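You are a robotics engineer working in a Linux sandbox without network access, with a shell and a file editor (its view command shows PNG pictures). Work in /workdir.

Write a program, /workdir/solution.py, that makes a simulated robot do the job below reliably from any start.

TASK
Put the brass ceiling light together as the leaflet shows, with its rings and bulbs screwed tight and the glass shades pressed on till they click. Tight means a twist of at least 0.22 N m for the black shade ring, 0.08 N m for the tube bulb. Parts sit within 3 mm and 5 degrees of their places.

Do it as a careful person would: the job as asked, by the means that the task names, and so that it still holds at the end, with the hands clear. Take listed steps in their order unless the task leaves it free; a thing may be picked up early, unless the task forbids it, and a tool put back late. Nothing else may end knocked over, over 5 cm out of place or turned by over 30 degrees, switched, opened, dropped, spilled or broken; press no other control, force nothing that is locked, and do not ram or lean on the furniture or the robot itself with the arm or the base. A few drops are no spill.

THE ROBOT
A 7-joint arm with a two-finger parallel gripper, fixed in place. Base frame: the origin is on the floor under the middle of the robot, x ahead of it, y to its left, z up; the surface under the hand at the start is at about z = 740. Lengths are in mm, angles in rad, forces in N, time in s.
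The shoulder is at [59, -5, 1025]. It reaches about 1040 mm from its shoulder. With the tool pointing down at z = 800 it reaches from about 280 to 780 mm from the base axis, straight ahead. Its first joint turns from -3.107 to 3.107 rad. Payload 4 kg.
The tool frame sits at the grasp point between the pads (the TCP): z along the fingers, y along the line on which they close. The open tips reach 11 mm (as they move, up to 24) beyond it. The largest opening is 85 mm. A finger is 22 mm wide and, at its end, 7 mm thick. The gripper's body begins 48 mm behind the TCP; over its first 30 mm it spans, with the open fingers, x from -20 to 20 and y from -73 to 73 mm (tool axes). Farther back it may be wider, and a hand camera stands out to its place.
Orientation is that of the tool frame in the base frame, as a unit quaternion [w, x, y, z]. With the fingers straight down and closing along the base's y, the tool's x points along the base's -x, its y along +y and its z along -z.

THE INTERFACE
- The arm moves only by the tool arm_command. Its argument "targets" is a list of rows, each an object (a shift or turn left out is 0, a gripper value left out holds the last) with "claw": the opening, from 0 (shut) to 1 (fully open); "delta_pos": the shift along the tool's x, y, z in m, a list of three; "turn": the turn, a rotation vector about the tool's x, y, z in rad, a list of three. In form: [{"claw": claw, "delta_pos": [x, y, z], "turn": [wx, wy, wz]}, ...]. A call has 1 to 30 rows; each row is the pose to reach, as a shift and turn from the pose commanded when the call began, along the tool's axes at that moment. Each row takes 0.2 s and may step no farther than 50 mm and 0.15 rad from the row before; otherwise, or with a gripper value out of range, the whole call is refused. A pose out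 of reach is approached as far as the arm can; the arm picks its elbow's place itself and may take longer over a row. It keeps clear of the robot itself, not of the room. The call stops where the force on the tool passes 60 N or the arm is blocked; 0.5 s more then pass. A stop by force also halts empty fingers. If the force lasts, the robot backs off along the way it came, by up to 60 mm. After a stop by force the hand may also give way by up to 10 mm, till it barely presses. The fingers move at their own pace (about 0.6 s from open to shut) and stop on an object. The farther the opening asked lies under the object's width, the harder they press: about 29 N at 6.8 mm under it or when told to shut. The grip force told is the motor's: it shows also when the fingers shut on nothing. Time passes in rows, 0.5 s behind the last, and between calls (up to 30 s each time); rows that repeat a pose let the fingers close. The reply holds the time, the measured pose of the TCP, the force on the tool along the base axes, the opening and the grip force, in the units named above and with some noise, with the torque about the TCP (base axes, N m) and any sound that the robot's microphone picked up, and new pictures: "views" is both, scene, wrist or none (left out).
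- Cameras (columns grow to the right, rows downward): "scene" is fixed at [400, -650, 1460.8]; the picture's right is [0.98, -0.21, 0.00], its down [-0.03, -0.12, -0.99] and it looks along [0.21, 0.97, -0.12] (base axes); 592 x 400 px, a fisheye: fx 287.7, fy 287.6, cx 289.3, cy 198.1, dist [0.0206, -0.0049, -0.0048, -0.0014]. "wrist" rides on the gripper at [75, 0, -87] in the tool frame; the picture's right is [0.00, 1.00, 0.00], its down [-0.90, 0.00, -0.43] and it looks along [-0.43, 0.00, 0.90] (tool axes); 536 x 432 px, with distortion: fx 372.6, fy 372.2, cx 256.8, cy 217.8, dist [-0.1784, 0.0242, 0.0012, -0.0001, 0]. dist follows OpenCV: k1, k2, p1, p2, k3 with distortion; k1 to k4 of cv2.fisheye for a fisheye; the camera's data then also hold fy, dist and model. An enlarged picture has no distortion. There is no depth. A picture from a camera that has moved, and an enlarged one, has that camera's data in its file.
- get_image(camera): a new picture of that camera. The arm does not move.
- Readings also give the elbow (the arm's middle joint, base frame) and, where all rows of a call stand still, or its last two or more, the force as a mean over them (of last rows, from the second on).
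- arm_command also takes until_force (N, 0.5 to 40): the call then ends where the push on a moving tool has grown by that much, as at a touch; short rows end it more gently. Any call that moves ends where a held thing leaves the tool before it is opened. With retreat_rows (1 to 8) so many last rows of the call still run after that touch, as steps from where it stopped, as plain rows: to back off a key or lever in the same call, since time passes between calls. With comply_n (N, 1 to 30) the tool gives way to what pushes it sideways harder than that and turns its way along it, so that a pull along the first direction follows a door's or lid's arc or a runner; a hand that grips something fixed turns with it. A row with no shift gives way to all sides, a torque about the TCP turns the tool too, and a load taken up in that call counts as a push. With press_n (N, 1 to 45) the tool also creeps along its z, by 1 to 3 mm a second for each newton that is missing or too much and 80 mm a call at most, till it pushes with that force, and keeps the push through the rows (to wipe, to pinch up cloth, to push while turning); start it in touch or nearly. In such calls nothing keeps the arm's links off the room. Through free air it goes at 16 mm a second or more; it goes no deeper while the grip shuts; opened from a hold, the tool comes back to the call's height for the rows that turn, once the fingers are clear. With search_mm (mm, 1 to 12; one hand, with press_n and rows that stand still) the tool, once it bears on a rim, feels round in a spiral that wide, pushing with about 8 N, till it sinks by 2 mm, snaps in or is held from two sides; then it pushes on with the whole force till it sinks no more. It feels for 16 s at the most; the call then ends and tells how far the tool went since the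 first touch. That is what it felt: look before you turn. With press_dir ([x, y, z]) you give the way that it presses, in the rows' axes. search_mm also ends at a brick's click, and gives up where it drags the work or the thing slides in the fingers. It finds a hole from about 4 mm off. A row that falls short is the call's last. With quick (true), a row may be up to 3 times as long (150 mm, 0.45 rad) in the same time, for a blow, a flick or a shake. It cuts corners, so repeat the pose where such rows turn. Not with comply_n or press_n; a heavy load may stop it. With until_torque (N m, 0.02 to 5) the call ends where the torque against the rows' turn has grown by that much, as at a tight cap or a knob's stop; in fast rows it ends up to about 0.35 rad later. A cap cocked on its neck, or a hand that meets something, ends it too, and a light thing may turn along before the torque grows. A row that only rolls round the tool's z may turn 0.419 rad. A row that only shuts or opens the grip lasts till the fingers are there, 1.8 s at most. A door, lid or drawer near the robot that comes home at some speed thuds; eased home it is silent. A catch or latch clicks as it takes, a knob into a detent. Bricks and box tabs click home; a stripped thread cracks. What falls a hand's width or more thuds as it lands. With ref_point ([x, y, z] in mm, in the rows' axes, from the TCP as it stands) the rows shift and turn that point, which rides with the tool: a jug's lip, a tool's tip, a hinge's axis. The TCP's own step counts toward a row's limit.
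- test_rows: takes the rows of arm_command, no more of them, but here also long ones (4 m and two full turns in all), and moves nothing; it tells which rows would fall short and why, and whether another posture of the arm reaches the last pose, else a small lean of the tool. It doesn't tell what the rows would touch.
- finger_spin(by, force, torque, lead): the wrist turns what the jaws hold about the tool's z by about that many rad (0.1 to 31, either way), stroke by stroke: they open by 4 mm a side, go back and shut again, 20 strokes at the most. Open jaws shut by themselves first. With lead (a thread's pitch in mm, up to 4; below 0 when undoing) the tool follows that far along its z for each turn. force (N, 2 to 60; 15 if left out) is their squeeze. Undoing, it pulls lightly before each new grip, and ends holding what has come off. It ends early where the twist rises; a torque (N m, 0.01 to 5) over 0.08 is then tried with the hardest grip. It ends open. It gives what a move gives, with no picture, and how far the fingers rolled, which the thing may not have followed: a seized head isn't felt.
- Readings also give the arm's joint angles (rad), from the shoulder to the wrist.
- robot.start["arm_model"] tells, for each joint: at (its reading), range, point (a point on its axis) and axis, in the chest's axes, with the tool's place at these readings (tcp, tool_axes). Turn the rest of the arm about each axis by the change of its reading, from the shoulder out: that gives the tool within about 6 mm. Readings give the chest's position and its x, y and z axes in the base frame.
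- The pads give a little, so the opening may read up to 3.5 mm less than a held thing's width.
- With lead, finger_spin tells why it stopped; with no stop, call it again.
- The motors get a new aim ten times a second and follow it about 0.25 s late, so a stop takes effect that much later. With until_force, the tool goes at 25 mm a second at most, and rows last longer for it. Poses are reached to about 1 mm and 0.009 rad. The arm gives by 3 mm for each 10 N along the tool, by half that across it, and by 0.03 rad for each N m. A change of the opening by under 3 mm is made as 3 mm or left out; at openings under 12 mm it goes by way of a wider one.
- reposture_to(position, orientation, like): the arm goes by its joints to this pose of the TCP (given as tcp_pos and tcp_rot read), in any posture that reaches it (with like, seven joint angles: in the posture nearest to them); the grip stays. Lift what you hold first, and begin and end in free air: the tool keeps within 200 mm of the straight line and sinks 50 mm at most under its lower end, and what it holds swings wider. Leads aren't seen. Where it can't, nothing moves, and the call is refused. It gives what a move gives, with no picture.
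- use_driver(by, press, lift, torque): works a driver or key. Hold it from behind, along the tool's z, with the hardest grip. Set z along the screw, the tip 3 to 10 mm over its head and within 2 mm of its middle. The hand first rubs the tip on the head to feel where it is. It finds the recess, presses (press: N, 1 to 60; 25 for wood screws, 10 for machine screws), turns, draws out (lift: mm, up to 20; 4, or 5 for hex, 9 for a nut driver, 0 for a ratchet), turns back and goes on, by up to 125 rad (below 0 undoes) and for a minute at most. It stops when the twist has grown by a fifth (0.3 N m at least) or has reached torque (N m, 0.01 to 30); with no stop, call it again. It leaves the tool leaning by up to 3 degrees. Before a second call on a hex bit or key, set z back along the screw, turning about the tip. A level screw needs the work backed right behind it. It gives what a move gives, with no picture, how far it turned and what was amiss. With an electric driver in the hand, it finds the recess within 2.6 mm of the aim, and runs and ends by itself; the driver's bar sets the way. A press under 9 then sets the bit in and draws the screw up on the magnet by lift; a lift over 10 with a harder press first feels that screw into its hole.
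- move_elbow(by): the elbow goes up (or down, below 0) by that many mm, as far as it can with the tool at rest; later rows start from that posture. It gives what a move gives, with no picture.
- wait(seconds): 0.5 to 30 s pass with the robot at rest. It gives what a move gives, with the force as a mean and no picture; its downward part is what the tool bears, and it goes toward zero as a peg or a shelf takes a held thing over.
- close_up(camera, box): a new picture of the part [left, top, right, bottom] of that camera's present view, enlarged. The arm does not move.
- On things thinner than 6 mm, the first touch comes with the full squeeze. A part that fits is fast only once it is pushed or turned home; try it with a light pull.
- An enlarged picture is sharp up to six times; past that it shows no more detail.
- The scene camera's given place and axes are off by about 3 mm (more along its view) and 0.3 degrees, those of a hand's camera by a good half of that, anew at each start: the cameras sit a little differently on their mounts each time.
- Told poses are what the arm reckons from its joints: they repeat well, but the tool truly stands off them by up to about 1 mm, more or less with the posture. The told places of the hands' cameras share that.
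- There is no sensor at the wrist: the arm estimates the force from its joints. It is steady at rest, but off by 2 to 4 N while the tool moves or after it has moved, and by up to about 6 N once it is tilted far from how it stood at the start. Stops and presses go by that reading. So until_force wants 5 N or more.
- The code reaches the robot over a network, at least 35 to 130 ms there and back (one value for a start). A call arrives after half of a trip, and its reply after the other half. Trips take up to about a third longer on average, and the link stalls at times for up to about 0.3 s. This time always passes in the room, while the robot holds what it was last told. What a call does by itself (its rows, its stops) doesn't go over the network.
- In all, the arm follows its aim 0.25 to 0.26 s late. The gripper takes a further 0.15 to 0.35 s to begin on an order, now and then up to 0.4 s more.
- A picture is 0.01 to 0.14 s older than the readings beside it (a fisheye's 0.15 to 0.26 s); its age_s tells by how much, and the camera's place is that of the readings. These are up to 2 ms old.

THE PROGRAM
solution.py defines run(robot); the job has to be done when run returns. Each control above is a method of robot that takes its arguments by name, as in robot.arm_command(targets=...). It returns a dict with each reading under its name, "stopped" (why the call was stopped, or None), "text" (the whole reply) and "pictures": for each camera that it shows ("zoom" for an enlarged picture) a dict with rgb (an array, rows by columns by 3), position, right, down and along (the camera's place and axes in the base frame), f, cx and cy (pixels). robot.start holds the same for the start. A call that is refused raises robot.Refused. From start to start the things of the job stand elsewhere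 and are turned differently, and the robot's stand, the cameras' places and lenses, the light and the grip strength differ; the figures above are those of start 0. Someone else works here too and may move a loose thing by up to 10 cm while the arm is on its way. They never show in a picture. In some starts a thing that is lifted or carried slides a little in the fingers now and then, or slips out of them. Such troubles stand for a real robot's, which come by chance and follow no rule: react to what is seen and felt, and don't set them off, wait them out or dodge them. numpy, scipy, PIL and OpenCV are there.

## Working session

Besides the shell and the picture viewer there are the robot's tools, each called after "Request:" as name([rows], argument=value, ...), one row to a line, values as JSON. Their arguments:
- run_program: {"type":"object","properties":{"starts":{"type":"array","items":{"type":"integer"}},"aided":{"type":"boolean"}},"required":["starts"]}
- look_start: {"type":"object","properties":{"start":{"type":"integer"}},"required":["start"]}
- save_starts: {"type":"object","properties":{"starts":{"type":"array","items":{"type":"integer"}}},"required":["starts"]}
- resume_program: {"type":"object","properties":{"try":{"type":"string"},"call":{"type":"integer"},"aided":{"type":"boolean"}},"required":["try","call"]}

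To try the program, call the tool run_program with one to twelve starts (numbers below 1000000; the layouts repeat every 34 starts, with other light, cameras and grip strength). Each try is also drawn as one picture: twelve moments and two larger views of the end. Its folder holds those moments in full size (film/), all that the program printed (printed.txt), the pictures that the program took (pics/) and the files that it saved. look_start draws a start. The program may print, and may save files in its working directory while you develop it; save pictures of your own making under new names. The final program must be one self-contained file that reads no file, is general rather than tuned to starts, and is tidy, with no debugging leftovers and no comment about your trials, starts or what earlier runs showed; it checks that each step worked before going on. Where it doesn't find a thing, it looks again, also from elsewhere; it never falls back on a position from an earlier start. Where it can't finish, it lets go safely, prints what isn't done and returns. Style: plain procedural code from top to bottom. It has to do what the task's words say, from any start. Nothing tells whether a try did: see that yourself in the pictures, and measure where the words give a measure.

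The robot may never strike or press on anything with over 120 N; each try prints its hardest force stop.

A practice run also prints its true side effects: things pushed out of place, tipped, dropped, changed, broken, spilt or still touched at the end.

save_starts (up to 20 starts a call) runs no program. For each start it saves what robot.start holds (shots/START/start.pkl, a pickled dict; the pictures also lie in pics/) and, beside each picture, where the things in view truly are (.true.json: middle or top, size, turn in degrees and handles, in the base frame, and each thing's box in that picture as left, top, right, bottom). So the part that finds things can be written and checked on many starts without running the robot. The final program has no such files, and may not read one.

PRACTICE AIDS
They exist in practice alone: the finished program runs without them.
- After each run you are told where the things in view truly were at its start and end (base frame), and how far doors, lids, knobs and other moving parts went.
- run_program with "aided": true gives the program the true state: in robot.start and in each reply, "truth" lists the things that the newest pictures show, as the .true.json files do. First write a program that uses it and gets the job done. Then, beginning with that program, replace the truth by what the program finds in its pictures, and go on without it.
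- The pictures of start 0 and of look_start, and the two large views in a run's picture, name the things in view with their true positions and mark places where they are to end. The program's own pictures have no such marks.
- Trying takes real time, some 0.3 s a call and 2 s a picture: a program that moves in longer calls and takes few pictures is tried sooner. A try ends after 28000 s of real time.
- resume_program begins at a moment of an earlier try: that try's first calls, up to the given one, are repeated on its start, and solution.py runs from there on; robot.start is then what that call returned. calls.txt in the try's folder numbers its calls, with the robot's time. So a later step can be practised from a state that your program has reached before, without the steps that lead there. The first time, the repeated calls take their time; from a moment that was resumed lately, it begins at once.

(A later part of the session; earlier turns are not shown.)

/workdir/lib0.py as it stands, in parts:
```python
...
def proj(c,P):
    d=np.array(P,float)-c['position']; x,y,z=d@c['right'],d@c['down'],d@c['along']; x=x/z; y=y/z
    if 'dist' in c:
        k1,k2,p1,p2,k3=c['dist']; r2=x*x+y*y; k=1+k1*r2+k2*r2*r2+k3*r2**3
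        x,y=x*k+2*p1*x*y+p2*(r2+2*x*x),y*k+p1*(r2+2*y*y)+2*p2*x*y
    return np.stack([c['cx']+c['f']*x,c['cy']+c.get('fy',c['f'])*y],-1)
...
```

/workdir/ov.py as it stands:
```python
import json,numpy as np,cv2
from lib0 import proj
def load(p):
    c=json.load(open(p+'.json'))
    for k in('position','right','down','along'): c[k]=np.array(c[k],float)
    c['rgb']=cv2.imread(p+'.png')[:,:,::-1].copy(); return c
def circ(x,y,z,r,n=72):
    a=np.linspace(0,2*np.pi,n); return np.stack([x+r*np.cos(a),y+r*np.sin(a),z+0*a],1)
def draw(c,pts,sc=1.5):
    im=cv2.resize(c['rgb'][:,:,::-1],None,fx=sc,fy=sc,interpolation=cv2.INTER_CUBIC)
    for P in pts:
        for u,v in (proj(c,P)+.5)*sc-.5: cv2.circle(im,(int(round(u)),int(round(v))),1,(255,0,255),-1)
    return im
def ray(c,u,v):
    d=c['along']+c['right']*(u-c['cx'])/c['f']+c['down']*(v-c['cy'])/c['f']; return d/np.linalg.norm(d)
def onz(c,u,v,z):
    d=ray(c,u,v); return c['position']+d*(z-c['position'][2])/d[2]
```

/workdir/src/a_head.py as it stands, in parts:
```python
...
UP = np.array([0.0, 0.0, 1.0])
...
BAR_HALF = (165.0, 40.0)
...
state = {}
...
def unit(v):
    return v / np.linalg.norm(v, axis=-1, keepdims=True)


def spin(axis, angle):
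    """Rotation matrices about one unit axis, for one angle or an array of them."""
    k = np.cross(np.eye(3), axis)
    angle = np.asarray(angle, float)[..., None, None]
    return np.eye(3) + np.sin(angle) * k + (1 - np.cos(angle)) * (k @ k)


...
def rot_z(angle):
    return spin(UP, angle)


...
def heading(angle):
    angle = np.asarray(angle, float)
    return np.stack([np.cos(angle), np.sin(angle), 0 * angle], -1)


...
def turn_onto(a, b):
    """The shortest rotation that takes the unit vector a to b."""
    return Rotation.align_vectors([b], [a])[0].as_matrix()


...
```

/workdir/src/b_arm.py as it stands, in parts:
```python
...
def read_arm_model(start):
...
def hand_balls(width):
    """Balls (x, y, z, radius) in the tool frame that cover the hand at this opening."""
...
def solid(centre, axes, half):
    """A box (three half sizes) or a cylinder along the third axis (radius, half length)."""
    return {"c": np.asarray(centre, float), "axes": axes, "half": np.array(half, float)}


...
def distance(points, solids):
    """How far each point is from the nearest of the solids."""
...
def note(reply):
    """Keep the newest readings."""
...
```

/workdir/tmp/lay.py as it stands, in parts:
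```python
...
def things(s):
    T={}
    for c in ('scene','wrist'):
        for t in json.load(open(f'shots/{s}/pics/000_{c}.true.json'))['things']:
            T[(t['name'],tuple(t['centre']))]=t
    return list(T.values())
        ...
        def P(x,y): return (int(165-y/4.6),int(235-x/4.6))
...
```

Request:
resume_program(try="013_start2", call=66, aided=true)

```text
start 2: the program ran to its end; ended at 357 s after 22 calls; force stops 0; side effects: none; picture: runs/015_start2/film.png
truly, at the start (base frame, mm): brass light bar middle [585.0, 70.0, 779.0], turned -90.0 degrees; brass shade gallery middle [405.0, -251.0, 747.0], turned -156.0 degrees; brass shade gallery middle [480.0, -153.0, 747.0], turned -135.0 degrees; brass shade gallery middle [493.0, 231.0, 747.0], turned 70.0 degrees; black shade ring middle [526.0, 412.0, 746.0], turned 15.0 degrees; tube bulb middle [392.0, 303.0, 752.0], turned 66.0 degrees; green glass shade middle [758.0, 372.0, 769.0], turned -17.0 degrees; black shade ring middle [485.0, 78.0, 746.0], turned -123.0 degrees; tube bulb middle [725.0, 209.0, 752.0], turned 171.0 degrees; green glass shade middle [705.0, -88.0, 769.0], turned 83.0 degrees; black shade ring middle [688.0, 74.0, 746.0], turned -80.0 degrees; tube bulb middle [404.0, 208.0, 752.0], turned 31.0 degrees; green glass shade middle [369.0, 64.0, 769.0], turned 21.0 degrees; ceiling light leaflet middle [899.0, 44.0, 873.0], turned -90.0 degrees; bulb rack middle [610.0, 315.0, 753.0], turned -90.0 degrees
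truly, at the end (base frame, mm): brass light bar middle [585.0, 71.0, 779.0], turned -90.0 degrees; brass shade gallery middle [405.0, -251.0, 747.0], turned -156.0 degrees; brass shade gallery middle [585.0, -44.0, 787.0], turned -134.0 degrees; brass shade gallery middle [493.0, 231.0, 747.0], turned 70.0 degrees; black shade ring middle [526.0, 412.0, 746.0], turned 15.0 degrees; tube bulb middle [392.0, 303.0, 752.0], turned 66.0 degrees; green glass shade middle [758.0, 372.0, 769.0], turned -17.0 degrees; black shade ring middle [585.0, -44.0, 801.0], turned -177.0 degrees; tube bulb middle [585.0, -44.0, 841.0], turned -133.0 degrees; green glass shade middle [585.0, -44.0, 849.0], turned -107.0 degrees; black shade ring middle [688.0, 74.0, 746.0], turned -80.0 degrees; tube bulb middle [404.0, 208.0, 752.0], turned 31.0 degrees; green glass shade middle [369.0, 64.0, 769.0], turned 21.0 degrees; ceiling light leaflet middle [899.0, 44.0, 873.0], turned -90.0 degrees; bulb rack middle [610.0, 315.0, 753.0], turned -90.0 degrees
start    t=318 p=[583.7, -48.6, 866.8] F=[3.9, 1.4, 1.1] w=57.6 g=28.0 stop=stopped in row 12: the force on the tool changed by as much  []
press10  t=320 p=[583.7, -48.7, 866.6] F=[2.3, 1.7, 7.8] w=57.6 g=28.2 stop= ['mean force: [2.51, 1.59, 7.05]']
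press15  t=322 p=[583.6, -48.8, 866.5] F=[2.2, 2.1, 14.1] w=57.6 g=28.1 stop= ['mean force: [2.49, 1.71, 12.43]']
press20  t=324 p=[583.6, -48.7, 866.4] F=[1.6, 2.0, 17.5] w=57.6 g=28.0 stop= ['mean force: [1.24, 1.84, 17.4]']
press25  t=326 p=[583.4, -48.3, 863.7] F=[-1.7, 1.0, 21.2] w=57.2 g=28.9 stop= ['mean force: [-0.66, 0.67, 21.6]', 'heard: snap']
press30  t=327 p=[583.4, -48.1, 855.5] F=[0.6, 1.8, 21.9] w=57.2 g=28.0 stop= ['mean force: [-0.18, 2.03, 23.32]']
open     t=329 p=[583.4, -48.1, 855.5] F=[3.3, 1.2, 0.0] w=80.7 g=0.1 stop= ['mean force: [3.21, 1.26, 0.09]']
back     t=330 p=[561.7, -114.6, 856.2] F=[2.4, 1.0, -0.7] w=80.7 g=0.0 stop= []
[([585.0, -44.0, 849.0], -107.0, 0), ([369.0, 64.0, 769.0], 21.0, 90)]
True
down     t=343 p=[585.4, -44.4, 895.6] F=[0.2, -1.4, -1.8] w=80.7 g=0.1 stop= []
grip     t=345 p=[585.1, -45.2, 896.5] F=[0.5, -1.4, -1.4] w=57.2 g=29.1 stop= ['mean force: [0.41, -1.46, -1.6]']
press10  t=346 p=[585.1, -45.2, 896.5] F=[-3.3, -1.0, 9.9] w=57.2 g=29.0 stop= ['mean force: [-3.1, -1.18, 9.27]']
press20  t=348 p=[585.5, -44.9, 895.4] F=[-5.2, -1.3, 18.5] w=57.2 g=29.2 stop= ['mean force: [-5.53, -0.96, 17.5]']
press30  t=350 p=[588.1, -45.0, 880.5] F=[-2.4, 0.5, 26.5] w=57.2 g=28.7 stop= ['mean force: [-2.87, 0.1, 20.74]']
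press40  t=352 p=[588.1, -45.0, 880.5] F=[-6.5, 0.7, 39.7] w=57.2 g=29.0 stop= ['mean force: [-5.84, 0.62, 37.98]']
press45  t=354 p=[588.3, -45.0, 880.4] F=[-8.3, 0.9, 44.5] w=57.6 g=28.9 stop= ['mean force: [-8.0, 0.75, 44.27]']
open     t=356 p=[588.2, -44.9, 880.3] F=[0.4, 0.4, -0.6] w=80.3 g=0.0 stop= ['mean force: [0.29, 0.55, -0.15]']
back     t=357 p=[586.3, -45.2, 922.6] F=[1.5, 1.0, -0.9] w=80.3 g=0.0 stop= []
[([585.0, -44.0, 849.0], -107.0, 0), ([369.0, 64.0, 769.0], 21.0, 90)]
```

Request:
save_starts(starts=[36,37,38,39,40,41,42,43,44,45,46,47,48,49,50,51,52,53,54,55])

```text
shots/36: start.pkl, pics/000_scene.true.json, pics/000_wrist.true.json
shots/37: start.pkl, pics/000_scene.true.json, pics/000_wrist.true.json
shots/38: start.pkl, pics/000_scene.true.json, pics/000_wrist.true.json
shots/39: start.pkl, pics/000_scene.true.json, pics/000_wrist.true.json
shots/40: start.pkl, pics/000_scene.true.json, pics/000_wrist.true.json
shots/41: start.pkl, pics/000_scene.true.json, pics/000_wrist.true.json
shots/42: start.pkl, pics/000_scene.true.json, pics/000_wrist.true.json
shots/43: start.pkl, pics/000_scene.true.json, pics/000_wrist.true.json
shots/44: start.pkl, pics/000_scene.true.json, pics/000_wrist.true.json
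shots/45: start.pkl, pics/000_scene.true.json, pics/000_wrist.true.json
shots/46: start.pkl, pics/000_scene.true.json, pics/000_wrist.true.json
shots/47: start.pkl, pics/000_scene.true.json, pics/000_wrist.true.json
shots/48: start.pkl, pics/000_scene.true.json, pics/000_wrist.true.json
shots/49: start.pkl, pics/000_scene.true.json, pics/000_wrist.true.json
shots/50: start.pkl, pics/000_scene.true.json, pics/000_wrist.true.json
shots/51: start.pkl, pics/000_scene.true.json, pics/000_wrist.true.json
shots/52: start.pkl, pics/000_scene.true.json, pics/000_wrist.true.json
shots/53: start.pkl, pics/000_scene.true.json, pics/000_wrist.true.json
shots/54: start.pkl, pics/000_scene.true.json, pics/000_wrist.true.json
shots/55: start.pkl, pics/000_scene.true.json, pics/000_wrist.true.json
```

Request:
save_starts(starts=[56,57,58,59,60,61,62,63,64,65,66,67,70,71,72,73,74,75,76,77])

```text
shots/56: start.pkl, pics/000_scene.true.json, pics/000_wrist.true.json
shots/57: start.pkl, pics/000_scene.true.json, pics/000_wrist.true.json
shots/58: start.pkl, pics/000_scene.true.json, pics/000_wrist.true.json
shots/59: start.pkl, pics/000_scene.true.json, pics/000_wrist.true.json
shots/60: start.pkl, pics/000_scene.true.json, pics/000_wrist.true.json
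shots/61: start.pkl, pics/000_scene.true.json, pics/000_wrist.true.json
shots/62: start.pkl, pics/000_scene.true.json, pics/000_wrist.true.json
shots/63: start.pkl, pics/000_scene.true.json, pics/000_wrist.true.json
shots/64: start.pkl, pics/000_scene.true.json, pics/000_wrist.true.json
shots/65: start.pkl, pics/000_scene.true.json, pics/000_wrist.true.json
shots/66: start.pkl, pics/000_scene.true.json, pics/000_wrist.true.json
shots/67: start.pkl, pics/000_scene.true.json, pics/000_wrist.true.json
shots/70: start.pkl, pics/000_scene.true.json, pics/000_wrist.true.json
shots/71: start.pkl, pics/000_scene.true.json, pics/000_wrist.true.json
shots/72: start.pkl, pics/000_scene.true.json, pics/000_wrist.true.json
shots/73: start.pkl, pics/000_scene.true.json, pics/000_wrist.true.json
shots/74: start.pkl, pics/000_scene.true.json, pics/000_wrist.true.json
shots/75: start.pkl, pics/000_scene.true.json, pics/000_wrist.true.json
shots/76: start.pkl, pics/000_scene.true.json, pics/000_wrist.true.json
shots/77: start.pkl, pics/000_scene.true.json, pics/000_wrist.true.json
```

```bash
cd /workdir
python3 - <<'E'
import sys; sys.path.insert(0,'tmp')
import pickle,numpy as np,cv2,os
from lay import things
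from lib0 import proj
ims=[]
for s in (0,3,5,9,12,13,16,17):
    c=pickle.load(open(f'shots/{s}/start.pkl','rb'))['pictures']['wrist']
    L=np.log(cv2.GaussianBlur(c['rgb'].astype('float32'),(0,0),1)+4)
    a=L[...,0]-L[...,1]; b=L[...,1]-L[...,2]
    m=(a>0.08)&(a<.35)&(b>.2)&(b<.5)&(L[...,1]>4.7); a0,b0=np.median(a[m]),np.median(b[m]); print(s,a0,b0,np.exp(np.median(L[...,1][m])))
    A=np.clip(128+(a-a0)*900,0,255).astype('uint8'); B=np.clip(128+(b-b0)*500,0,255).astype('uint8')
    ims.append(cv2.resize(np.hstack([c['rgb'][:,:,::-1],cv2.cvtColor(A,cv2.COLOR_GRAY2BGR),cv2.cvtColor(B,cv2.COLOR_GRAY2BGR)]),None,fx=.6,fy=.6,interpolation=cv2.INTER_AREA))
cv2.imwrite('tmp/a.png',np.vstack([np.hstack(ims[i:i+2]) for i in range(0,8,2)]))
E
```

```text
0 0.2119422 0.32410574 126.5811
3 0.16911793 0.31561708 135.73535
5 0.16287994 0.3222618 129.7882
9 0.13839722 0.29929733 129.69757
12 0.115921736 0.30482125 137.90134
13 0.19832039 0.3374424 133.06036
16 0.16041446 0.30428624 143.55704
17 0.16212606 0.29638386 134.68835
```

View /workdir/tmp/a.png

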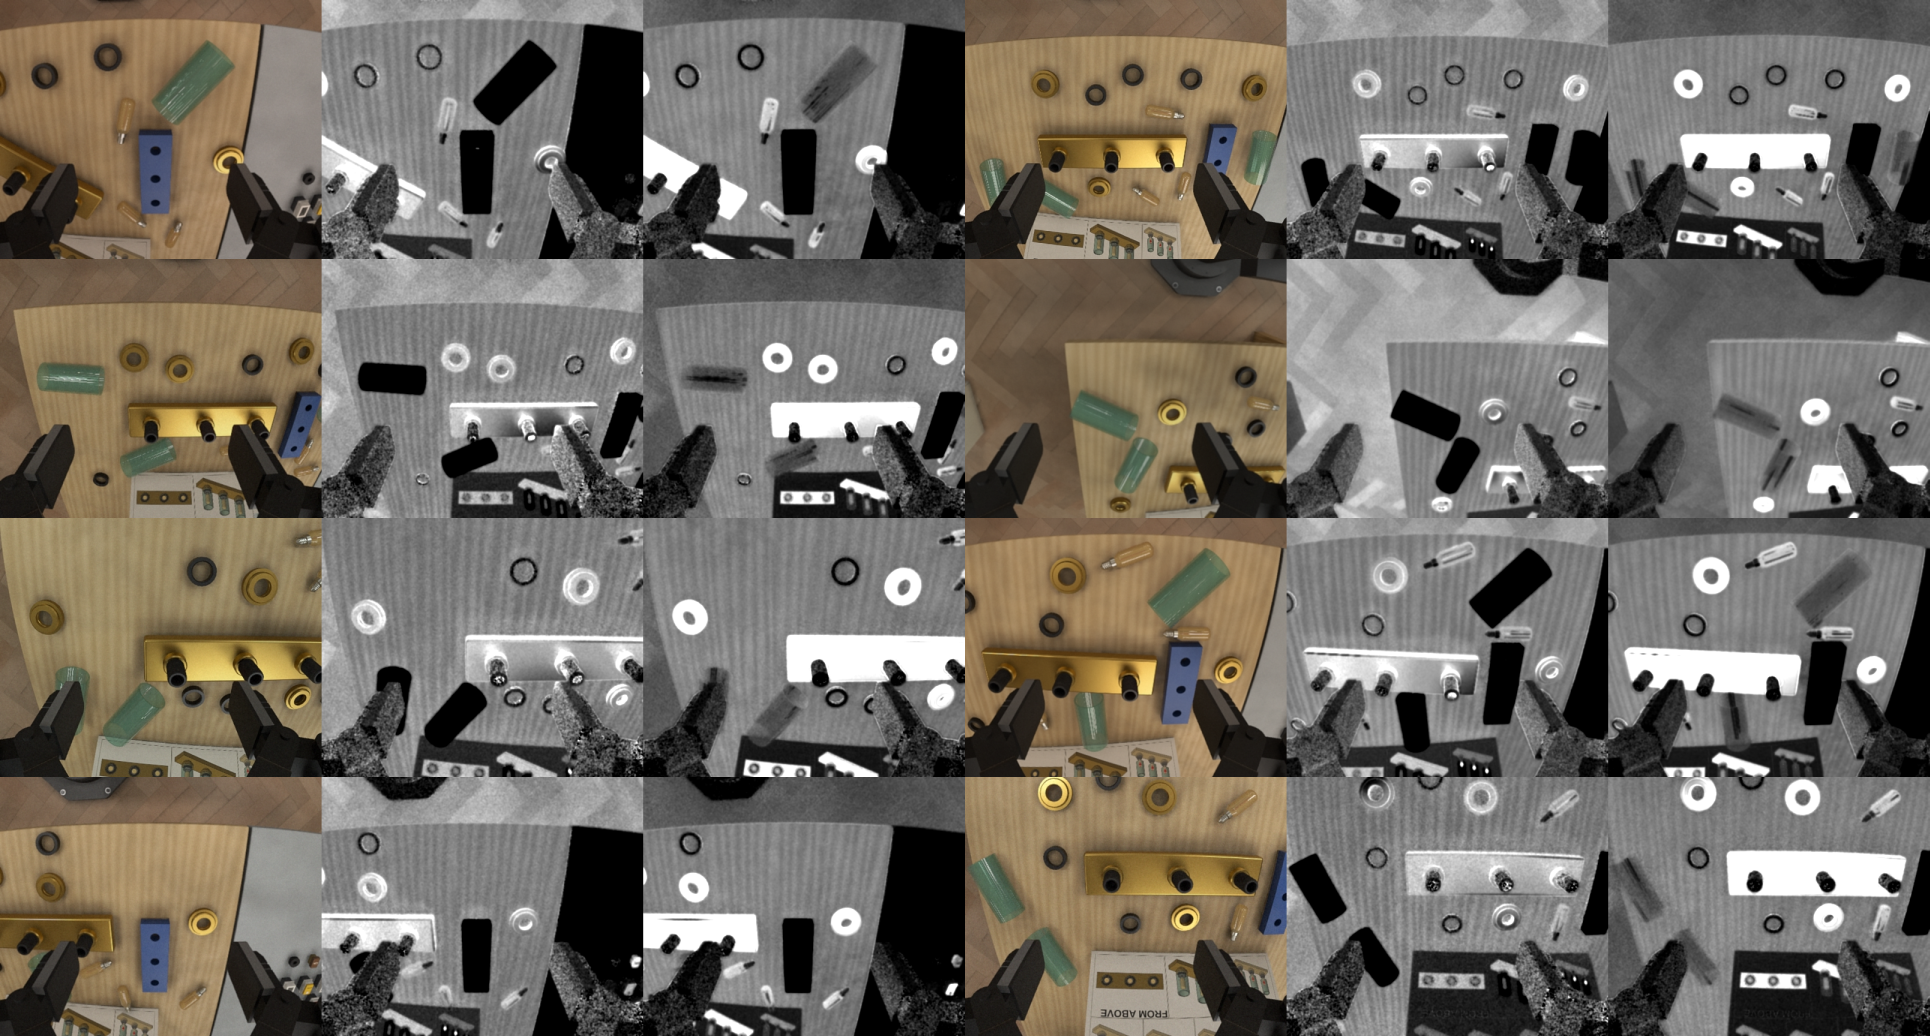

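```bash
cd /workdir; python3 - <<'E'
import sys; sys.path.insert(0,'tmp')
from ov import *
import pickle
from lay import things
np.set_printoptions(precision=2,suppress=True)
# leaflet corners
c=load('runs/004_start2/pics/007_zoom'); d=ray(c,685-536,473-432); print('top left',c['position']+d*(254-c['position'][1])/d[1], onz(c,685-536,473-432,1005))
c=load('runs/004_start2/pics/009_zoom'); print('bottom left',onz(c,202,1084-864,741))
# bulb profile
c=load('runs/005_start2/pics/025_zoom')
a=np.array([np.cos(np.radians(31)),np.sin(np.radians(31)),0]); C=np.array([404.5,207,752.5]); v=C-c['position']; n=np.cross(a,v); n/=np.linalg.norm(n)
s,t=np.meshgrid(np.arange(50,-50,-.1),np.arange(-16,16,.1)); uv=proj(c,C+s[...,None]*a+t[...,None]*n).astype('float32')
im=cv2.remap(c['rgb'][:,:,::-1],uv[...,0],uv[...,1],cv2.INTER_CUBIC)
for k in range(-50,50,5): cv2.line(im,((k+50)*10,0),((k+50)*10,20),(0,0,0)); cv2.putText(im,str(k),((k+50)*10,32),0,.4,(0,0,0))
for k in (-12.5,-8.7,-7,0,7,8.7,12.5): cv2.line(im,(0,int(160+k*10)),(1000,int(160+k*10)),(255,0,0),1)
cv2.imwrite('tmp/a.png',im)
st={}
for s in range(78):
    c=pickle.load(open(f'shots/{s}/start.pkl','rb'))['pictures']['wrist']
    L=np.log(cv2.GaussianBlur(c['rgb'].astype('float32'),(0,0),.8)+4)
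    F=np.dstack([L[...,1],L[...,0]-L[...,1],L[...,1]-L[...,2]])
    def samp(P):
        uv=proj(c,P); ok=(uv[:,0]>3)&(uv[:,0]<532)&(uv[:,1]>3)&(uv[:,1]<428)&((uv[:,1]<250)|(abs(uv[:,0]-257)<105))&(np.linalg.norm(P[:,:2]-c['position'][:2],axis=1)<450); uv=uv[ok].astype(int); return F[uv[:,1],uv[:,0]]
    T=things(s); W=np.vstack([samp(circ(*t['centre'][:2],740,48)) for t in T if 'ring' in t['name'] or 'gall' in t['name']])
    if len(W)<50: continue
    w=np.median(W,0); st.setdefault('WOOD abs',[]).append(w[None]); st.setdefault('wood',[]).append(W-w)
    for t in T:
        x,y,z=t['centre']; nm=t['name']
        r={'brass shade gallery':22,'black shade ring':18,'tube bulb':5,'green glass shade':18,'bulb rack':20,'brass light bar':34}.get(nm)
        if r: st.setdefault(nm,[]).append(samp(circ(x,y,765 if 'bar' in nm else z,r))-w)
        if 'leaflet' in nm: st.setdefault(nm,[]).append(samp(np.array([[x,y,742]])+np.outer(np.ones(40),[np.sin(np.radians(t['yaw'])),-np.cos(np.radians(t['yaw'])),0])*88+np.outer(np.linspace(-190,190,40),[np.cos(np.radians(t['yaw'])),np.sin(np.radians(t['yaw'])),0]))-w)
for k,v in st.items():
    v=np.vstack(v); print(k,len(v),*[np.percentile(v[:,i],[2,15,50,85,98]) for i in range(3)])
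E
```

```text
top left [ 954.89  254.   1002.4 ] [ 944.16  248.45 1005.  ]
bottom left [806.84 256.32 741.  ]
WOOD abs 78 [4.81 4.85 4.94 5.02 5.14] [0.09 0.15 0.17 0.19 0.22] [0.26 0.29 0.32 0.34 0.38]
wood 19254 [-0.36 -0.1   0.    0.06  0.12] [-0.02 -0.01  0.    0.01  0.03] [-0.05 -0.02  0.    0.02  0.04]
brass light bar 3281 [-2.7  -0.64 -0.26  0.18  0.4 ] [-0.13  0.    0.07  0.1   0.12] [-0.28  0.26  0.41  0.47  0.55]
brass shade gallery 9693 [-0.8  -0.56 -0.33  0.03  0.51] [-0.12  0.04  0.09  0.13  0.18] [0.14 0.36 0.44 0.6  0.85]
black shade ring 9712 [-1.93 -1.45 -1.09 -0.79 -0.48] [-0.14 -0.12 -0.08 -0.    0.08] [-0.28 -0.26 -0.21 -0.06  0.1 ]
tube bulb 9289 [-0.29 -0.2  -0.11  0.02  0.21] [-0.04  0.01  0.04  0.07  0.1 ] [-0.12  0.01  0.12  0.16  0.19]
green glass shade 6631 [-0.38 -0.29 -0.2  -0.06  0.18] [-0.43 -0.41 -0.39 -0.34 -0.26] [-0.22 -0.15 -0.11 -0.09 -0.07]
bulb rack 2995 [-1.69 -0.56 -0.45 -0.34 -0.24] [-0.6  -0.44 -0.37 -0.33 -0.3 ] [-0.9  -0.74 -0.68 -0.64 -0.6 ]
ceiling light leaflet 331 [-0.13 -0.01  0.07  0.14  0.22] [-0.32 -0.11 -0.1  -0.09 -0.09] [-0.22 -0.22 -0.21 -0.19 -0.13]
```

View /workdir/tmp/a.png

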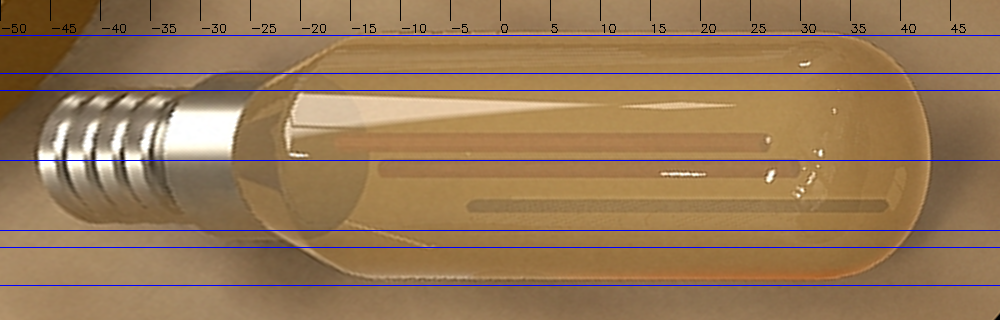

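```bash
cd /workdir; cat > src/d_vision.py <<'E'
# ---------------------------------------------------------------- pictures

def project(view, points):
    local = (points - view["position"]) @ view["axes"]
    depth = np.maximum(local[..., 2], 1e-3)
    x, y = np.clip(local[..., 0] / depth, -1.3, 1.3), np.clip(local[..., 1] / depth, -1.3, 1.3)
    k1, k2, p1, p2, k3 = view["dist"]
    r2 = x * x + y * y
    scale = 1 + r2 * (k1 + r2 * (k2 + r2 * k3))
    u = x * scale + 2 * p1 * x * y + p2 * (r2 + 2 * x * x)
    v = y * scale + p1 * (r2 + 2 * y * y) + 2 * p2 * x * y
    return np.stack([view["cx"] + view["f"] * u, view["cy"] + view["fy"] * v], -1)


def sample(image, pixels):
    """The image at these pixels; 0 outside it."""
    grid = pixels.reshape(pixels.shape[0], -1, 2).astype(np.float32)
    values = cv2.remap(image, grid, None, cv2.INTER_LINEAR)
    return values.reshape(pixels.shape[:-1] + image.shape[2:])


def mount_camera(view, correction):
    """Set the view's camera from its told place and a correction (shift, turn) in tool axes."""
    view["position"] = view["told position"] + view["rot"] @ correction[:3]
    view["axes"] = Rotation.from_rotvec(view["rot"] @ correction[3:]).as_matrix() @ view["told axes"]


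def uncovered(view, balls):
    """1 where the picture is not hidden by these balls, which ride with the tool."""
    mask = np.ones(view["logs"].shape[:2], np.float32)
    centres = view["p"] + balls[:, :3] @ view["rot"].T
    depths = (centres - view["position"]) @ view["axes"][:, 2]
    for (u, v), depth, radius in zip(project(view, centres), depths, balls[:, 3]):
        if depth > 30 and radius < 15:
            cv2.circle(mask, (round(u), round(v)), round(view["f"] * (radius + 2.5) / depth), 0, -1)
    return mask


def make_view(reply):
    """A wrist picture as brightness, redness and yellowness, each counted from the table's wood."""
    picture = reply["pictures"]["wrist"]
    view = {key: picture[key] for key in ("f", "fy", "cx", "cy", "dist")}
    view.update({"p": state["p"], "rot": state["rot"], "told position": picture["position"],
                 "told axes": np.stack([picture["right"], picture["down"], picture["along"]], 1)})
    mount_camera(view, state["camera"])
    logs = np.log(cv2.GaussianBlur(picture["rgb"].astype(np.float32), (0, 0), 0.7) + 4)
    red, green, blue = cv2.split(logs)
    view["logs"] = cv2.merge([green, red - green, green - blue])
    view["open"] = uncovered(view, hand_balls(state["width"]))
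    balance(view)
    return view


def balance(view):
    pixels = view["logs"][::4, ::4].reshape(-1, 3)
    wood = state["wood"].copy()
    for reach in (0.06, 0.04, 0.03):
        near = (np.abs(pixels - wood) < (0.45, reach * 0.7, reach)).all(1)
        if near.sum() > 600:
            wood = np.median(pixels[near], 0)
    view["colour"] = view["logs"] - wood.astype(np.float32)


def look(robot):
    return make_view(note(robot.arm_command(targets=[{}], views="wrist")))


def ramp(values, low, high):
    return np.clip((values - low) / (high - low), 0, 1)


def material(view, name):
    """How much each pixel looks like a material, from 0 to 1."""
    light, red, yellow = cv2.split(view["colour"])
    if name == "brass":
        return ramp(yellow, 0.14, 0.30)
    if name == "black":
        return ramp(light, -0.45, -0.8) * ramp(yellow, 0.2, 0.1) * ramp(yellow, -0.6, -0.45)
    if name == "amber":
        return ramp(yellow, 0.03, 0.10) * ramp(yellow, 0.34, 0.24) * ramp(red, -0.03, 0.0)
    if name == "silver":
        return ramp(yellow, -0.03, -0.12) * ramp(red, -0.25, -0.15)
    if name == "green":
        return ramp(red, -0.17, -0.28) * ramp(yellow, -0.45, -0.35) * ramp(light, -1.3, -1.0)
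    if name == "blue":
        return ramp(yellow, -0.4, -0.55)
    if name == "paper":
        return (ramp(yellow, -0.09, -0.15) * ramp(yellow, -0.36, -0.3) * ramp(light, -0.7, -0.45)
                * ramp(red, -0.2, -0.14))
    return ramp(np.hypot(red * 1.5, yellow), 0.09, 0.06) * ramp(light, -0.9, -0.6)


# ---------------------------------------------------------------- finding things on the table

CELL = 2.5


def ground_grid(centre, half, height):
    steps = np.arange(-half, half + 1, CELL)
    x, y = np.meshgrid(centre[0] + steps, centre[1] + steps, indexing="ij")
    return np.stack([x, y, 0 * x + state["table"] + height], -1)


def plan_view(views, grid, names):
    """Materials on a level grid, mixed from the views that look most steeply at each cell."""
    total, maps = 0.0, dict.fromkeys(names, 0.0)
    for view in views:
        pixels = project(view, grid)
        steep = unit(view["position"] - grid)[..., 2]
        weight = (sample(view["open"], pixels) > 0.99) * (steep > 0.45) * steep ** 12
        total = total + weight
        for name in names:
            maps[name] = maps[name] + weight * sample(material(view, name), pixels)
    maps = {name: (value / np.maximum(total, 1e-9)).astype(np.float32) for name, value in maps.items()}
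    return maps, (total > 0).astype(np.float32)


def stencil(kind, u, v):
    """The regions of a thing seen from above, as (material, weight, region); its body first.

    u runs along the thing, and v across it.
    """
    r, side = np.hypot(u, v), np.abs(v)

    def border(length, width, near, far):
        out = np.maximum(np.abs(u) - length, side - width)
        return (out > near) & (out < far)

    if kind == "gallery":
        return [("brass", 1, (r > 18) & (r < 27)), ("brass", -0.4, r < 7),
                ("brass", -1, (r > 35) & (r < 42)), ("wood", 0.3, (r > 35) & (r < 42))]
    if kind == "ring":
        return [("black", 1, (r > 15) & (r < 20.5)), ("black", -0.5, r < 8),
                ("black", -1, (r > 28) & (r < 34)), ("wood", 0.3, (r > 28) & (r < 34))]
    if kind == "bulb":
        return [("amber", 0.8, (u > -16) & (u < 39) & (side < 11)),
                ("silver", 0.4, (u > -42) & (u < -25) & (side < 5)),
                ("amber", -0.8, border(42, 12, 4, 10)), ("wood", 0.2, border(42, 12, 4, 10))]
    if kind == "shade":
        return [("green", 1, border(60, 29, -99, -2)), ("green", -0.7, border(64, 29, 4, 12)),
                ("wood", 0.3, border(64, 29, 4, 12))]
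    if kind == "standing shade":
        return [("green", 1, r < 27), ("green", -0.7, (r > 42) & (r < 52)), ("wood", 0.3, (r > 42) & (r < 52))]
    if kind == "bar":
        return [("brass", 1, border(*BAR_HALF, -16, -2)), ("brass", -1, border(*BAR_HALF, 5, 16)),
                ("wood", 0.3, border(*BAR_HALF, 5, 16))]
    if kind == "rack":
        return [("blue", 1, border(90, 28, -14, -2)), ("blue", -1, border(90, 28, 3, 12))]
    return [("paper", 1, (u > 1) & (u < 13) & (side < 205)), ("paper", -0.7, (u > -16) & (u < -3) & (side < 205)),
            ("paper", -0.6, (u > -4) & (u < 10) & (side > 218) & (side < 250)),
            ("wood", 0.3, (u > -16) & (u < -3) & (side < 205))]


# For each kind: the height to look at, the stencil's reach, the span and number of its headings.
SEARCH = {"gallery": (8, 45, 1, 1), "ring": (7, 35, 1, 1), "bulb": (12.5, 60, 2, 36),
          "shade": (29, 90, 1, 18), "standing shade": (60, 55, 1, 1), "bar": (20, 195, 1, 60),
          "rack": (22, 110, 1, 24), "leaflet": (0, 255, 2, 120)}


def detect(views, kind, centre, half, count=1, least=0.6, seen=0.8):
    """The best matches for a kind within a square of the table, as (score, centre, heading)."""
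    height, reach, span, turns = SEARCH[kind]
    grid = ground_grid(centre, half + reach, height)
    x, y = np.meshgrid(*[np.arange(-reach, reach + 1, CELL)] * 2, indexing="ij")
    maps, known = plan_view(views, grid, {name for name, _, _ in stencil(kind, x, y)})
    best, angles = np.zeros(known.shape), np.zeros(known.shape)
    for angle in np.arange(turns) * span * math.pi / turns:
        cos, sin = math.cos(angle), math.sin(angle)
        score = 0.0
        for index, (name, weight, region) in enumerate(stencil(kind, x * cos + y * sin, y * cos - x * sin)):
            kernel = (region / region.sum()).astype(np.float32)
            cover = cv2.filter2D(known, -1, kernel, borderType=cv2.BORDER_CONSTANT)
            share = cv2.filter2D(maps[name], -1, kernel, borderType=cv2.BORDER_CONSTANT)
            score = score + weight * share / np.maximum(cover, seen if index == 0 else 0.5)
        angles[score > best] = angle
        best = np.maximum(best, score)
    best[np.abs(grid - grid.mean((0, 1))).max(-1) > half] = 0
    found = []
    while len(found) < count and best.max() > least:
        cell = np.unravel_index(np.argmax(best), best.shape)
        found.append((best[cell], grid[cell], angles[cell]))
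        offset = (grid - grid[cell]) @ rot_z(angles[cell])
        length, width = {"bulb": (60, 20), "shade": (90, 45)}.get(kind, (38, 38))
        best[(np.abs(offset[..., 0]) < length) & (np.abs(offset[..., 1]) < width)] = 0
    return found


# ---------------------------------------------------------------- measuring things by their edges

# Each shape as cylinders (from, to, radius) and further circles (at, radius) along its axis,
# counted from its centre; a socket's are counted from its top.
CYLINDERS = {"gallery": [(-7.5, 0.5, 29), (0.5, 6, 24)], "ring": [(-6.5, 6.5, 21)],
             "bulb": [(-41, -30, 6.8), (-30, -23, 8.2), (-14, 31, 12.5)],
             "shade": [(-60, 60, 29)], "socket": [(-37, -2.5, 14)]}
CIRCLES = {"gallery": [(7.5, 22.5), (7.5, 14.5)], "ring": [(6.5, 16)], "bulb": [],
           "shade": [], "socket": [(0, 12), (0, 9.25)]}


def shape_solids(thing):
    axes = turn_onto(UP, thing["a"])
    return [solid(thing["c"] + thing["a"] * (low + high) / 2, axes, (radius, (high - low) / 2))
            for low, high, radius in CYLINDERS[thing["kind"]]]


def shape_edges(thing, eye):
    """Points on the edges that a thing can show to the eye, and the way each edge runs."""
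    kind, centre, axis = thing["kind"], thing["c"], thing["a"]
    axes = turn_onto(UP, axis)
    points, ways = [], []
    circles = [(s, radius) for low, high, radius in CYLINDERS[kind] for s in (low, high)]
    for s, radius in ([] if kind == "bulb" else circles + CIRCLES[kind]):
        out = heading(np.linspace(0, 2 * math.pi, int(radius * 2.5), endpoint=False)) @ axes.T
        points.append(centre + s * axis + radius * out)
        ways.append(np.cross(axis, out))
    towards = (eye - centre) - axis * ((eye - centre) @ axis)
    away = np.linalg.norm(towards)
    for (low, high, radius), sign in itertools.product(CYLINDERS[kind], (1, -1)):
        if away > radius * 1.2:
            out = spin(axis, sign * math.acos(radius / away)) @ towards / away
            stations = np.arange(low + 0.5, high, 0.8 if kind == "bulb" else 2.0)[:, None]
            points.append(centre + stations * axis + radius * out)
            ways.append(0 * stations + axis)
    if kind == "bulb":
        for s, radius, sign in ((30.5, 12.3, 1), (-36.3, 6.5, -1)):
            sight = unit(eye - centre - s * axis)
            pole = unit(sign * axis - sight * (sign * axis @ sight))
            out = spin(sight, np.linspace(-1, 1, int(radius * 3))) @ pole
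            points.append(centre + s * axis + radius * out)
            ways.append(np.cross(sight, out))
    return np.concatenate(points), np.concatenate(ways)


def visible_edges(view, things, covers=(), mask=None):
    """The edge points of these things that nothing hides, and their normals in the picture."""
    points, ways = map(np.concatenate, zip(*[shape_edges(thing, view["position"]) for thing in things]))
    opaque = [one for thing in [*things, *covers] if thing["kind"] not in ("shade", "bulb")
              for one in shape_solids(thing)]
    rays = points + np.geomspace(1.5, 90, 14)[:, None, None] * unit(view["position"] - points)
    pixels = project(view, points)
    along = project(view, points + ways) - pixels
    keep = (distance(rays, opaque).min(0) > -0.4) & (np.linalg.norm(along, axis=-1) > 0.2)
    keep &= sample(view["open"] if mask is None else mask, pixels) > 0.99
    return points[keep], unit(along[keep]) @ [[0, 1], [-1, 0]]


def fit_edges(view, things, freedoms, covers=(), mask=None):
    """Move things together till their edges lie on the picture's.

    Each freedom is (way, pivot, reach): a shift along the way if the pivot is None, else a turn.
    Returns the moved things and the mean strength of the edges under them, from 0 to 1.
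    """
    contrast = view["colour"] * np.float32([1.0, 3.0, 2.5])
    strength = 0.0
    for narrowing in (1.0, 0.35, 0.12, 0.04):
        points, normals = visible_edges(view, things, covers, mask)
        if len(points) < 25:
            return things, 0.0
        pixels = project(view, points)
        flows = [way if pivot is None else np.cross(way, points - pivot) for way, pivot, _ in freedoms]
        reach = np.array([one[2] for one in freedoms]) * narrowing
        gain = np.stack([((project(view, points + 0.01 * r * flow) - pixels) * normals).sum(-1) * 100
                         for flow, r in zip(flows, reach)], -1)
        levels = {1: 41, 2: 21, 3: 15}.get(len(freedoms), 9)
        trials = np.array(list(itertools.product(np.linspace(-1, 1, levels), repeat=len(freedoms))))
        span = np.abs(gain).sum(1).max() + 6
        offsets = np.arange(-span, span, 0.25)
        profile = sample(contrast, pixels[:, None] + offsets[:, None] * normals[:, None])
        blur = max(np.abs(gain).mean(0).max() / levels * 1.2, 0.5)
        slope = np.linalg.norm(ndimage.gaussian_filter1d(profile, 2.5, 1, order=1), axis=-1) * 4
        edge = ndimage.gaussian_filter1d(slope / (slope + 0.1), blur * 4, 1)
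        bins = np.rint((trials @ gain.T + span) * 4).astype(int)
        scores = edge[np.arange(len(points)), bins].mean(1)
        best = np.argmax(scores - 0.01 * narrowing * (trials ** 2).sum(1))
        strength = scores[best]
        for (way, pivot, _), amount in zip(freedoms, trials[best] * reach):
            things = [moved(thing, way, pivot, amount) for thing in things]
    return things, strength


def moved(thing, way, pivot, amount):
    if pivot is None:
        return {**thing, "c": thing["c"] + way * amount}
    turn = spin(way, amount)
    return {**thing, "c": pivot + turn @ (thing["c"] - pivot), "a": turn @ thing["a"]}


def level_freedoms(reach, pivot=None, turn=0.0):
    shifts = [(way, None, reach) for way in np.eye(3)[:2]]
    return shifts if pivot is None else shifts + [(UP, pivot, turn)]


E
cat > dev.py <<'E'
import json,pickle,sys,glob,re,time
sys.path.insert(0,'tmp')
src=''.join(open(f).read() for f in sorted(glob.glob('src/[a-z]_*.py')))
exec(compile(src,'all_src','exec'))
np.set_printoptions(precision=2,suppress=True,linewidth=160)
def init(start):
    note(start); read_arm_model(start); state.update(table=740.,camera=np.zeros(6),wood=np.array([4.94,.17,.32]))
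def shot(s):
    d=pickle.load(open(f'shots/{s}/start.pkl','rb')); init(d); v=make_view(d); v['rgb']=d['pictures']['wrist']['rgb']; return v
MR=np.array([[0,-.9029,-.4299],[1,0,0],[0,-.4299,.9029]])
def pic(path,width=85):
    c=json.load(open(path+'.json'))
    for k in('position','right','down','along'): c[k]=np.array(c[k],float)
    c['rgb']=cv2.imread(path+'.png')[:,:,::-1].copy()
    A=np.stack([c['right'],c['down'],c['along']],1); state['rot']=Rotation.from_matrix(A@MR.T).as_matrix(); state['p']=c['position']-state['rot']@[75.8,0,-87]; state['width']=width
    v=make_view({'pictures':{'wrist':c}}); v['rgb']=c['rgb']; return v
def overlay(v,things,sc=1,covers=(),mask=None,dim=True):
    im=v['rgb'][:,:,::-1].copy()
    if dim: im[(v['open'] if mask is None else mask)<.5,2]+=40
    im=cv2.resize(im,None,fx=sc,fy=sc,interpolation=cv2.INTER_CUBIC)
    for t in things:
        P,_=visible_edges(v,t if isinstance(t,list) else [t],covers,mask)
        if len(P):
            for u,w in (project(v,P)+.5)*sc-.5: cv2.circle(im,(round(u),round(w)),0 if sc<2 else 1,(255,0,255),-1)
    return im
def tile(ims,cols,out='tmp/a.png'):
    ims=list(ims)
    while len(ims)%cols: ims.append(ims[0]*0)
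    cv2.imwrite(out,np.vstack([np.hstack(ims[i:i+cols]) for i in range(0,len(ims),cols)]))
E
cat > tmp/t1.py <<'E'
exec(open('dev.py').read())
from lay import things as TT
N={'gallery':'brass shade gallery','ring':'black shade ring','bulb':'tube bulb','shade':'green glass shade','bar':'brass light bar','rack':'bulb rack'}
res={k:([],[],[]) for k in N}
for s in range(0,78,2):
    v=shot(s); T=TT(s)+TT(s%34)
    c=v['position']+[130,0,0]
    for k in N:
        t0=time.time(); D=detect([v],k,c,330,count=4 if k not in('bar','rack') else 1,least=.3); dt=time.time()-t0
        for sc,p,a in D:
            e=[np.linalg.norm(p[:2]-t['centre'][:2]) for t in T if t['name']==N[k]]
            if not e: continue
            if min(e)<15: res[k][0].append(sc); res[k][2].append(min(e))
            else: res[k][1].append((round(sc,2),s,int(min(e))))
        if s==0: print(k,dt)
for k,(a,b,e) in res.items(): print(k,len(a),'score',np.percentile(a,[0,5,20,50]),'err',np.percentile(e,[50,90,100]),'false',[(float(x),y,z) for x,y,z in sorted(b)[::-1][:7]])
E
python3 tmp/t1.py
```

```text
gallery 0.06239485740661621
ring 0.055410146713256836
bulb 1.5239083766937256
shade 0.8943181037902832
bar 2.185730218887329
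rack 0.39573192596435547
gallery 80 score [0.55 0.63 0.98 1.29] err [ 3.53  6.76 12.67] false [(0.65, 60, 155), (0.6, 2, 39), (0.58, 60, 194), (0.57, 10, 172), (0.54, 18, 164), (0.52, 18, 229), (0.51, 26, 185)]
ring 72 score [0.53 0.74 0.93 1.11] err [3.05 6.08 9.4 ] false [(0.53, 48, 32), (0.49, 52, 143), (0.48, 4, 124), (0.48, 2, 143), (0.46, 72, 109), (0.46, 70, 71), (0.45, 54, 179)]
bulb 68 score [0.76 0.94 1.1  1.18] err [ 3.92  7.82 11.02] false [(0.84, 60, 442), (0.84, 60, 395), (0.84, 60, 348), (0.83, 16, 25), (0.82, 14, 41), (0.8, 70, 46), (0.8, 0, 43)]
shade 43 score [0.64 0.84 1.02 1.14] err [ 5.3 11.3 13.2] false [(1.07, 66, 18), (1.05, 22, 24), (1.04, 74, 20), (1.04, 4, 21), (1.0, 32, 21), (0.97, 40, 45), (0.94, 70, 23)]
bar 34 score [0.7  0.75 0.9  1.04] err [ 4.23  9.64 11.54] false [(0.65, 46, 31), (0.65, 44, 119), (0.59, 0, 104), (0.5, 76, 241), (0.36, 72, 210)]
rack 27 score [0.67 0.73 0.85 0.95] err [ 3.23  5.83 12.89] false [(0.42, 2, 19)]
```

```bash
cd /workdir; cat > tmp/t2.py <<'E'
exec(open('dev.py').read())
from lay import things as TT
N={'gallery':'brass shade gallery','ring':'black shade ring','bulb':'tube bulb','shade':'green glass shade'}
H={'gallery':7.5,'ring':6.5,'bulb':12.5,'shade':29}
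res={k:[] for k in N}; ims=[]
for s in range(0,78,2):
    v=shot(s); T=TT(s)+TT(s%34); c=v['position']+[130,0,0]; F=[]; E=[]
    for k in N:
        for sc,p,a in detect([v],k,c,330,count=3,least=.85):
            t={'kind':k,'c':np.array([*p[:2],740+H[k]]),'a':UP if k in('gallery','ring') else -heading(a+math.pi)}
            fr=level_freedoms(8) if k in('gallery','ring') else level_freedoms(20 if k=='shade' else 10,t['c'],.2)
            t0=time.time(); (t,),st=fit_edges(v,[t],fr); dt=time.time()-t0; F.append(t)
            e=min([t['c'][:2]-x['centre'][:2] for x in T if x['name']==N[k]],key=np.linalg.norm); E.append((k,e,st))
    if len(E)>=3:
        m=np.median([e for _,e,_ in E],0)
        for k,e,st in E: res[k].append((np.linalg.norm(e-m),st,s))
    if s in (0,4,10,12,22,66): ims.append(overlay(v,F))
for k,r in res.items(): r=np.array(r); print(k,len(r),np.percentile(r[:,0],[50,80,90,100]),np.percentile(r[:,1],[0,10,50]),r[r[:,0]>3].tolist() and np.round(r[r[:,0]>3],2).tolist())
print(dt); tile(ims,3)
E
python3 tmp/t2.py
```

```text
gallery 71 [1.06 1.57 2.45 4.44] [0.57 0.62 0.67] [[3.29, 0.65, 26.0], [4.44, 0.65, 70.0]]
ring 63 [0.96 1.63 2.4  3.41] [0.66 0.67 0.7 ] [[3.15, 0.72, 56.0], [3.16, 0.73, 56.0], [3.41, 0.7, 70.0]]
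bulb 66 [1.08 2.04 2.68 6.72] [0.45 0.48 0.52] [[6.72, 0.51, 44.0], [5.29, 0.54, 50.0], [3.52, 0.46, 52.0], [3.06, 0.49, 58.0]]
shade 49 [ 1.09  2.01  2.45 54.99] [0.37 0.53 0.55] [[3.0, 0.57, 26.0], [36.22, 0.41, 40.0], [54.99, 0.37, 68.0], [6.51, 0.49, 70.0]]
0.03114032745361328
```

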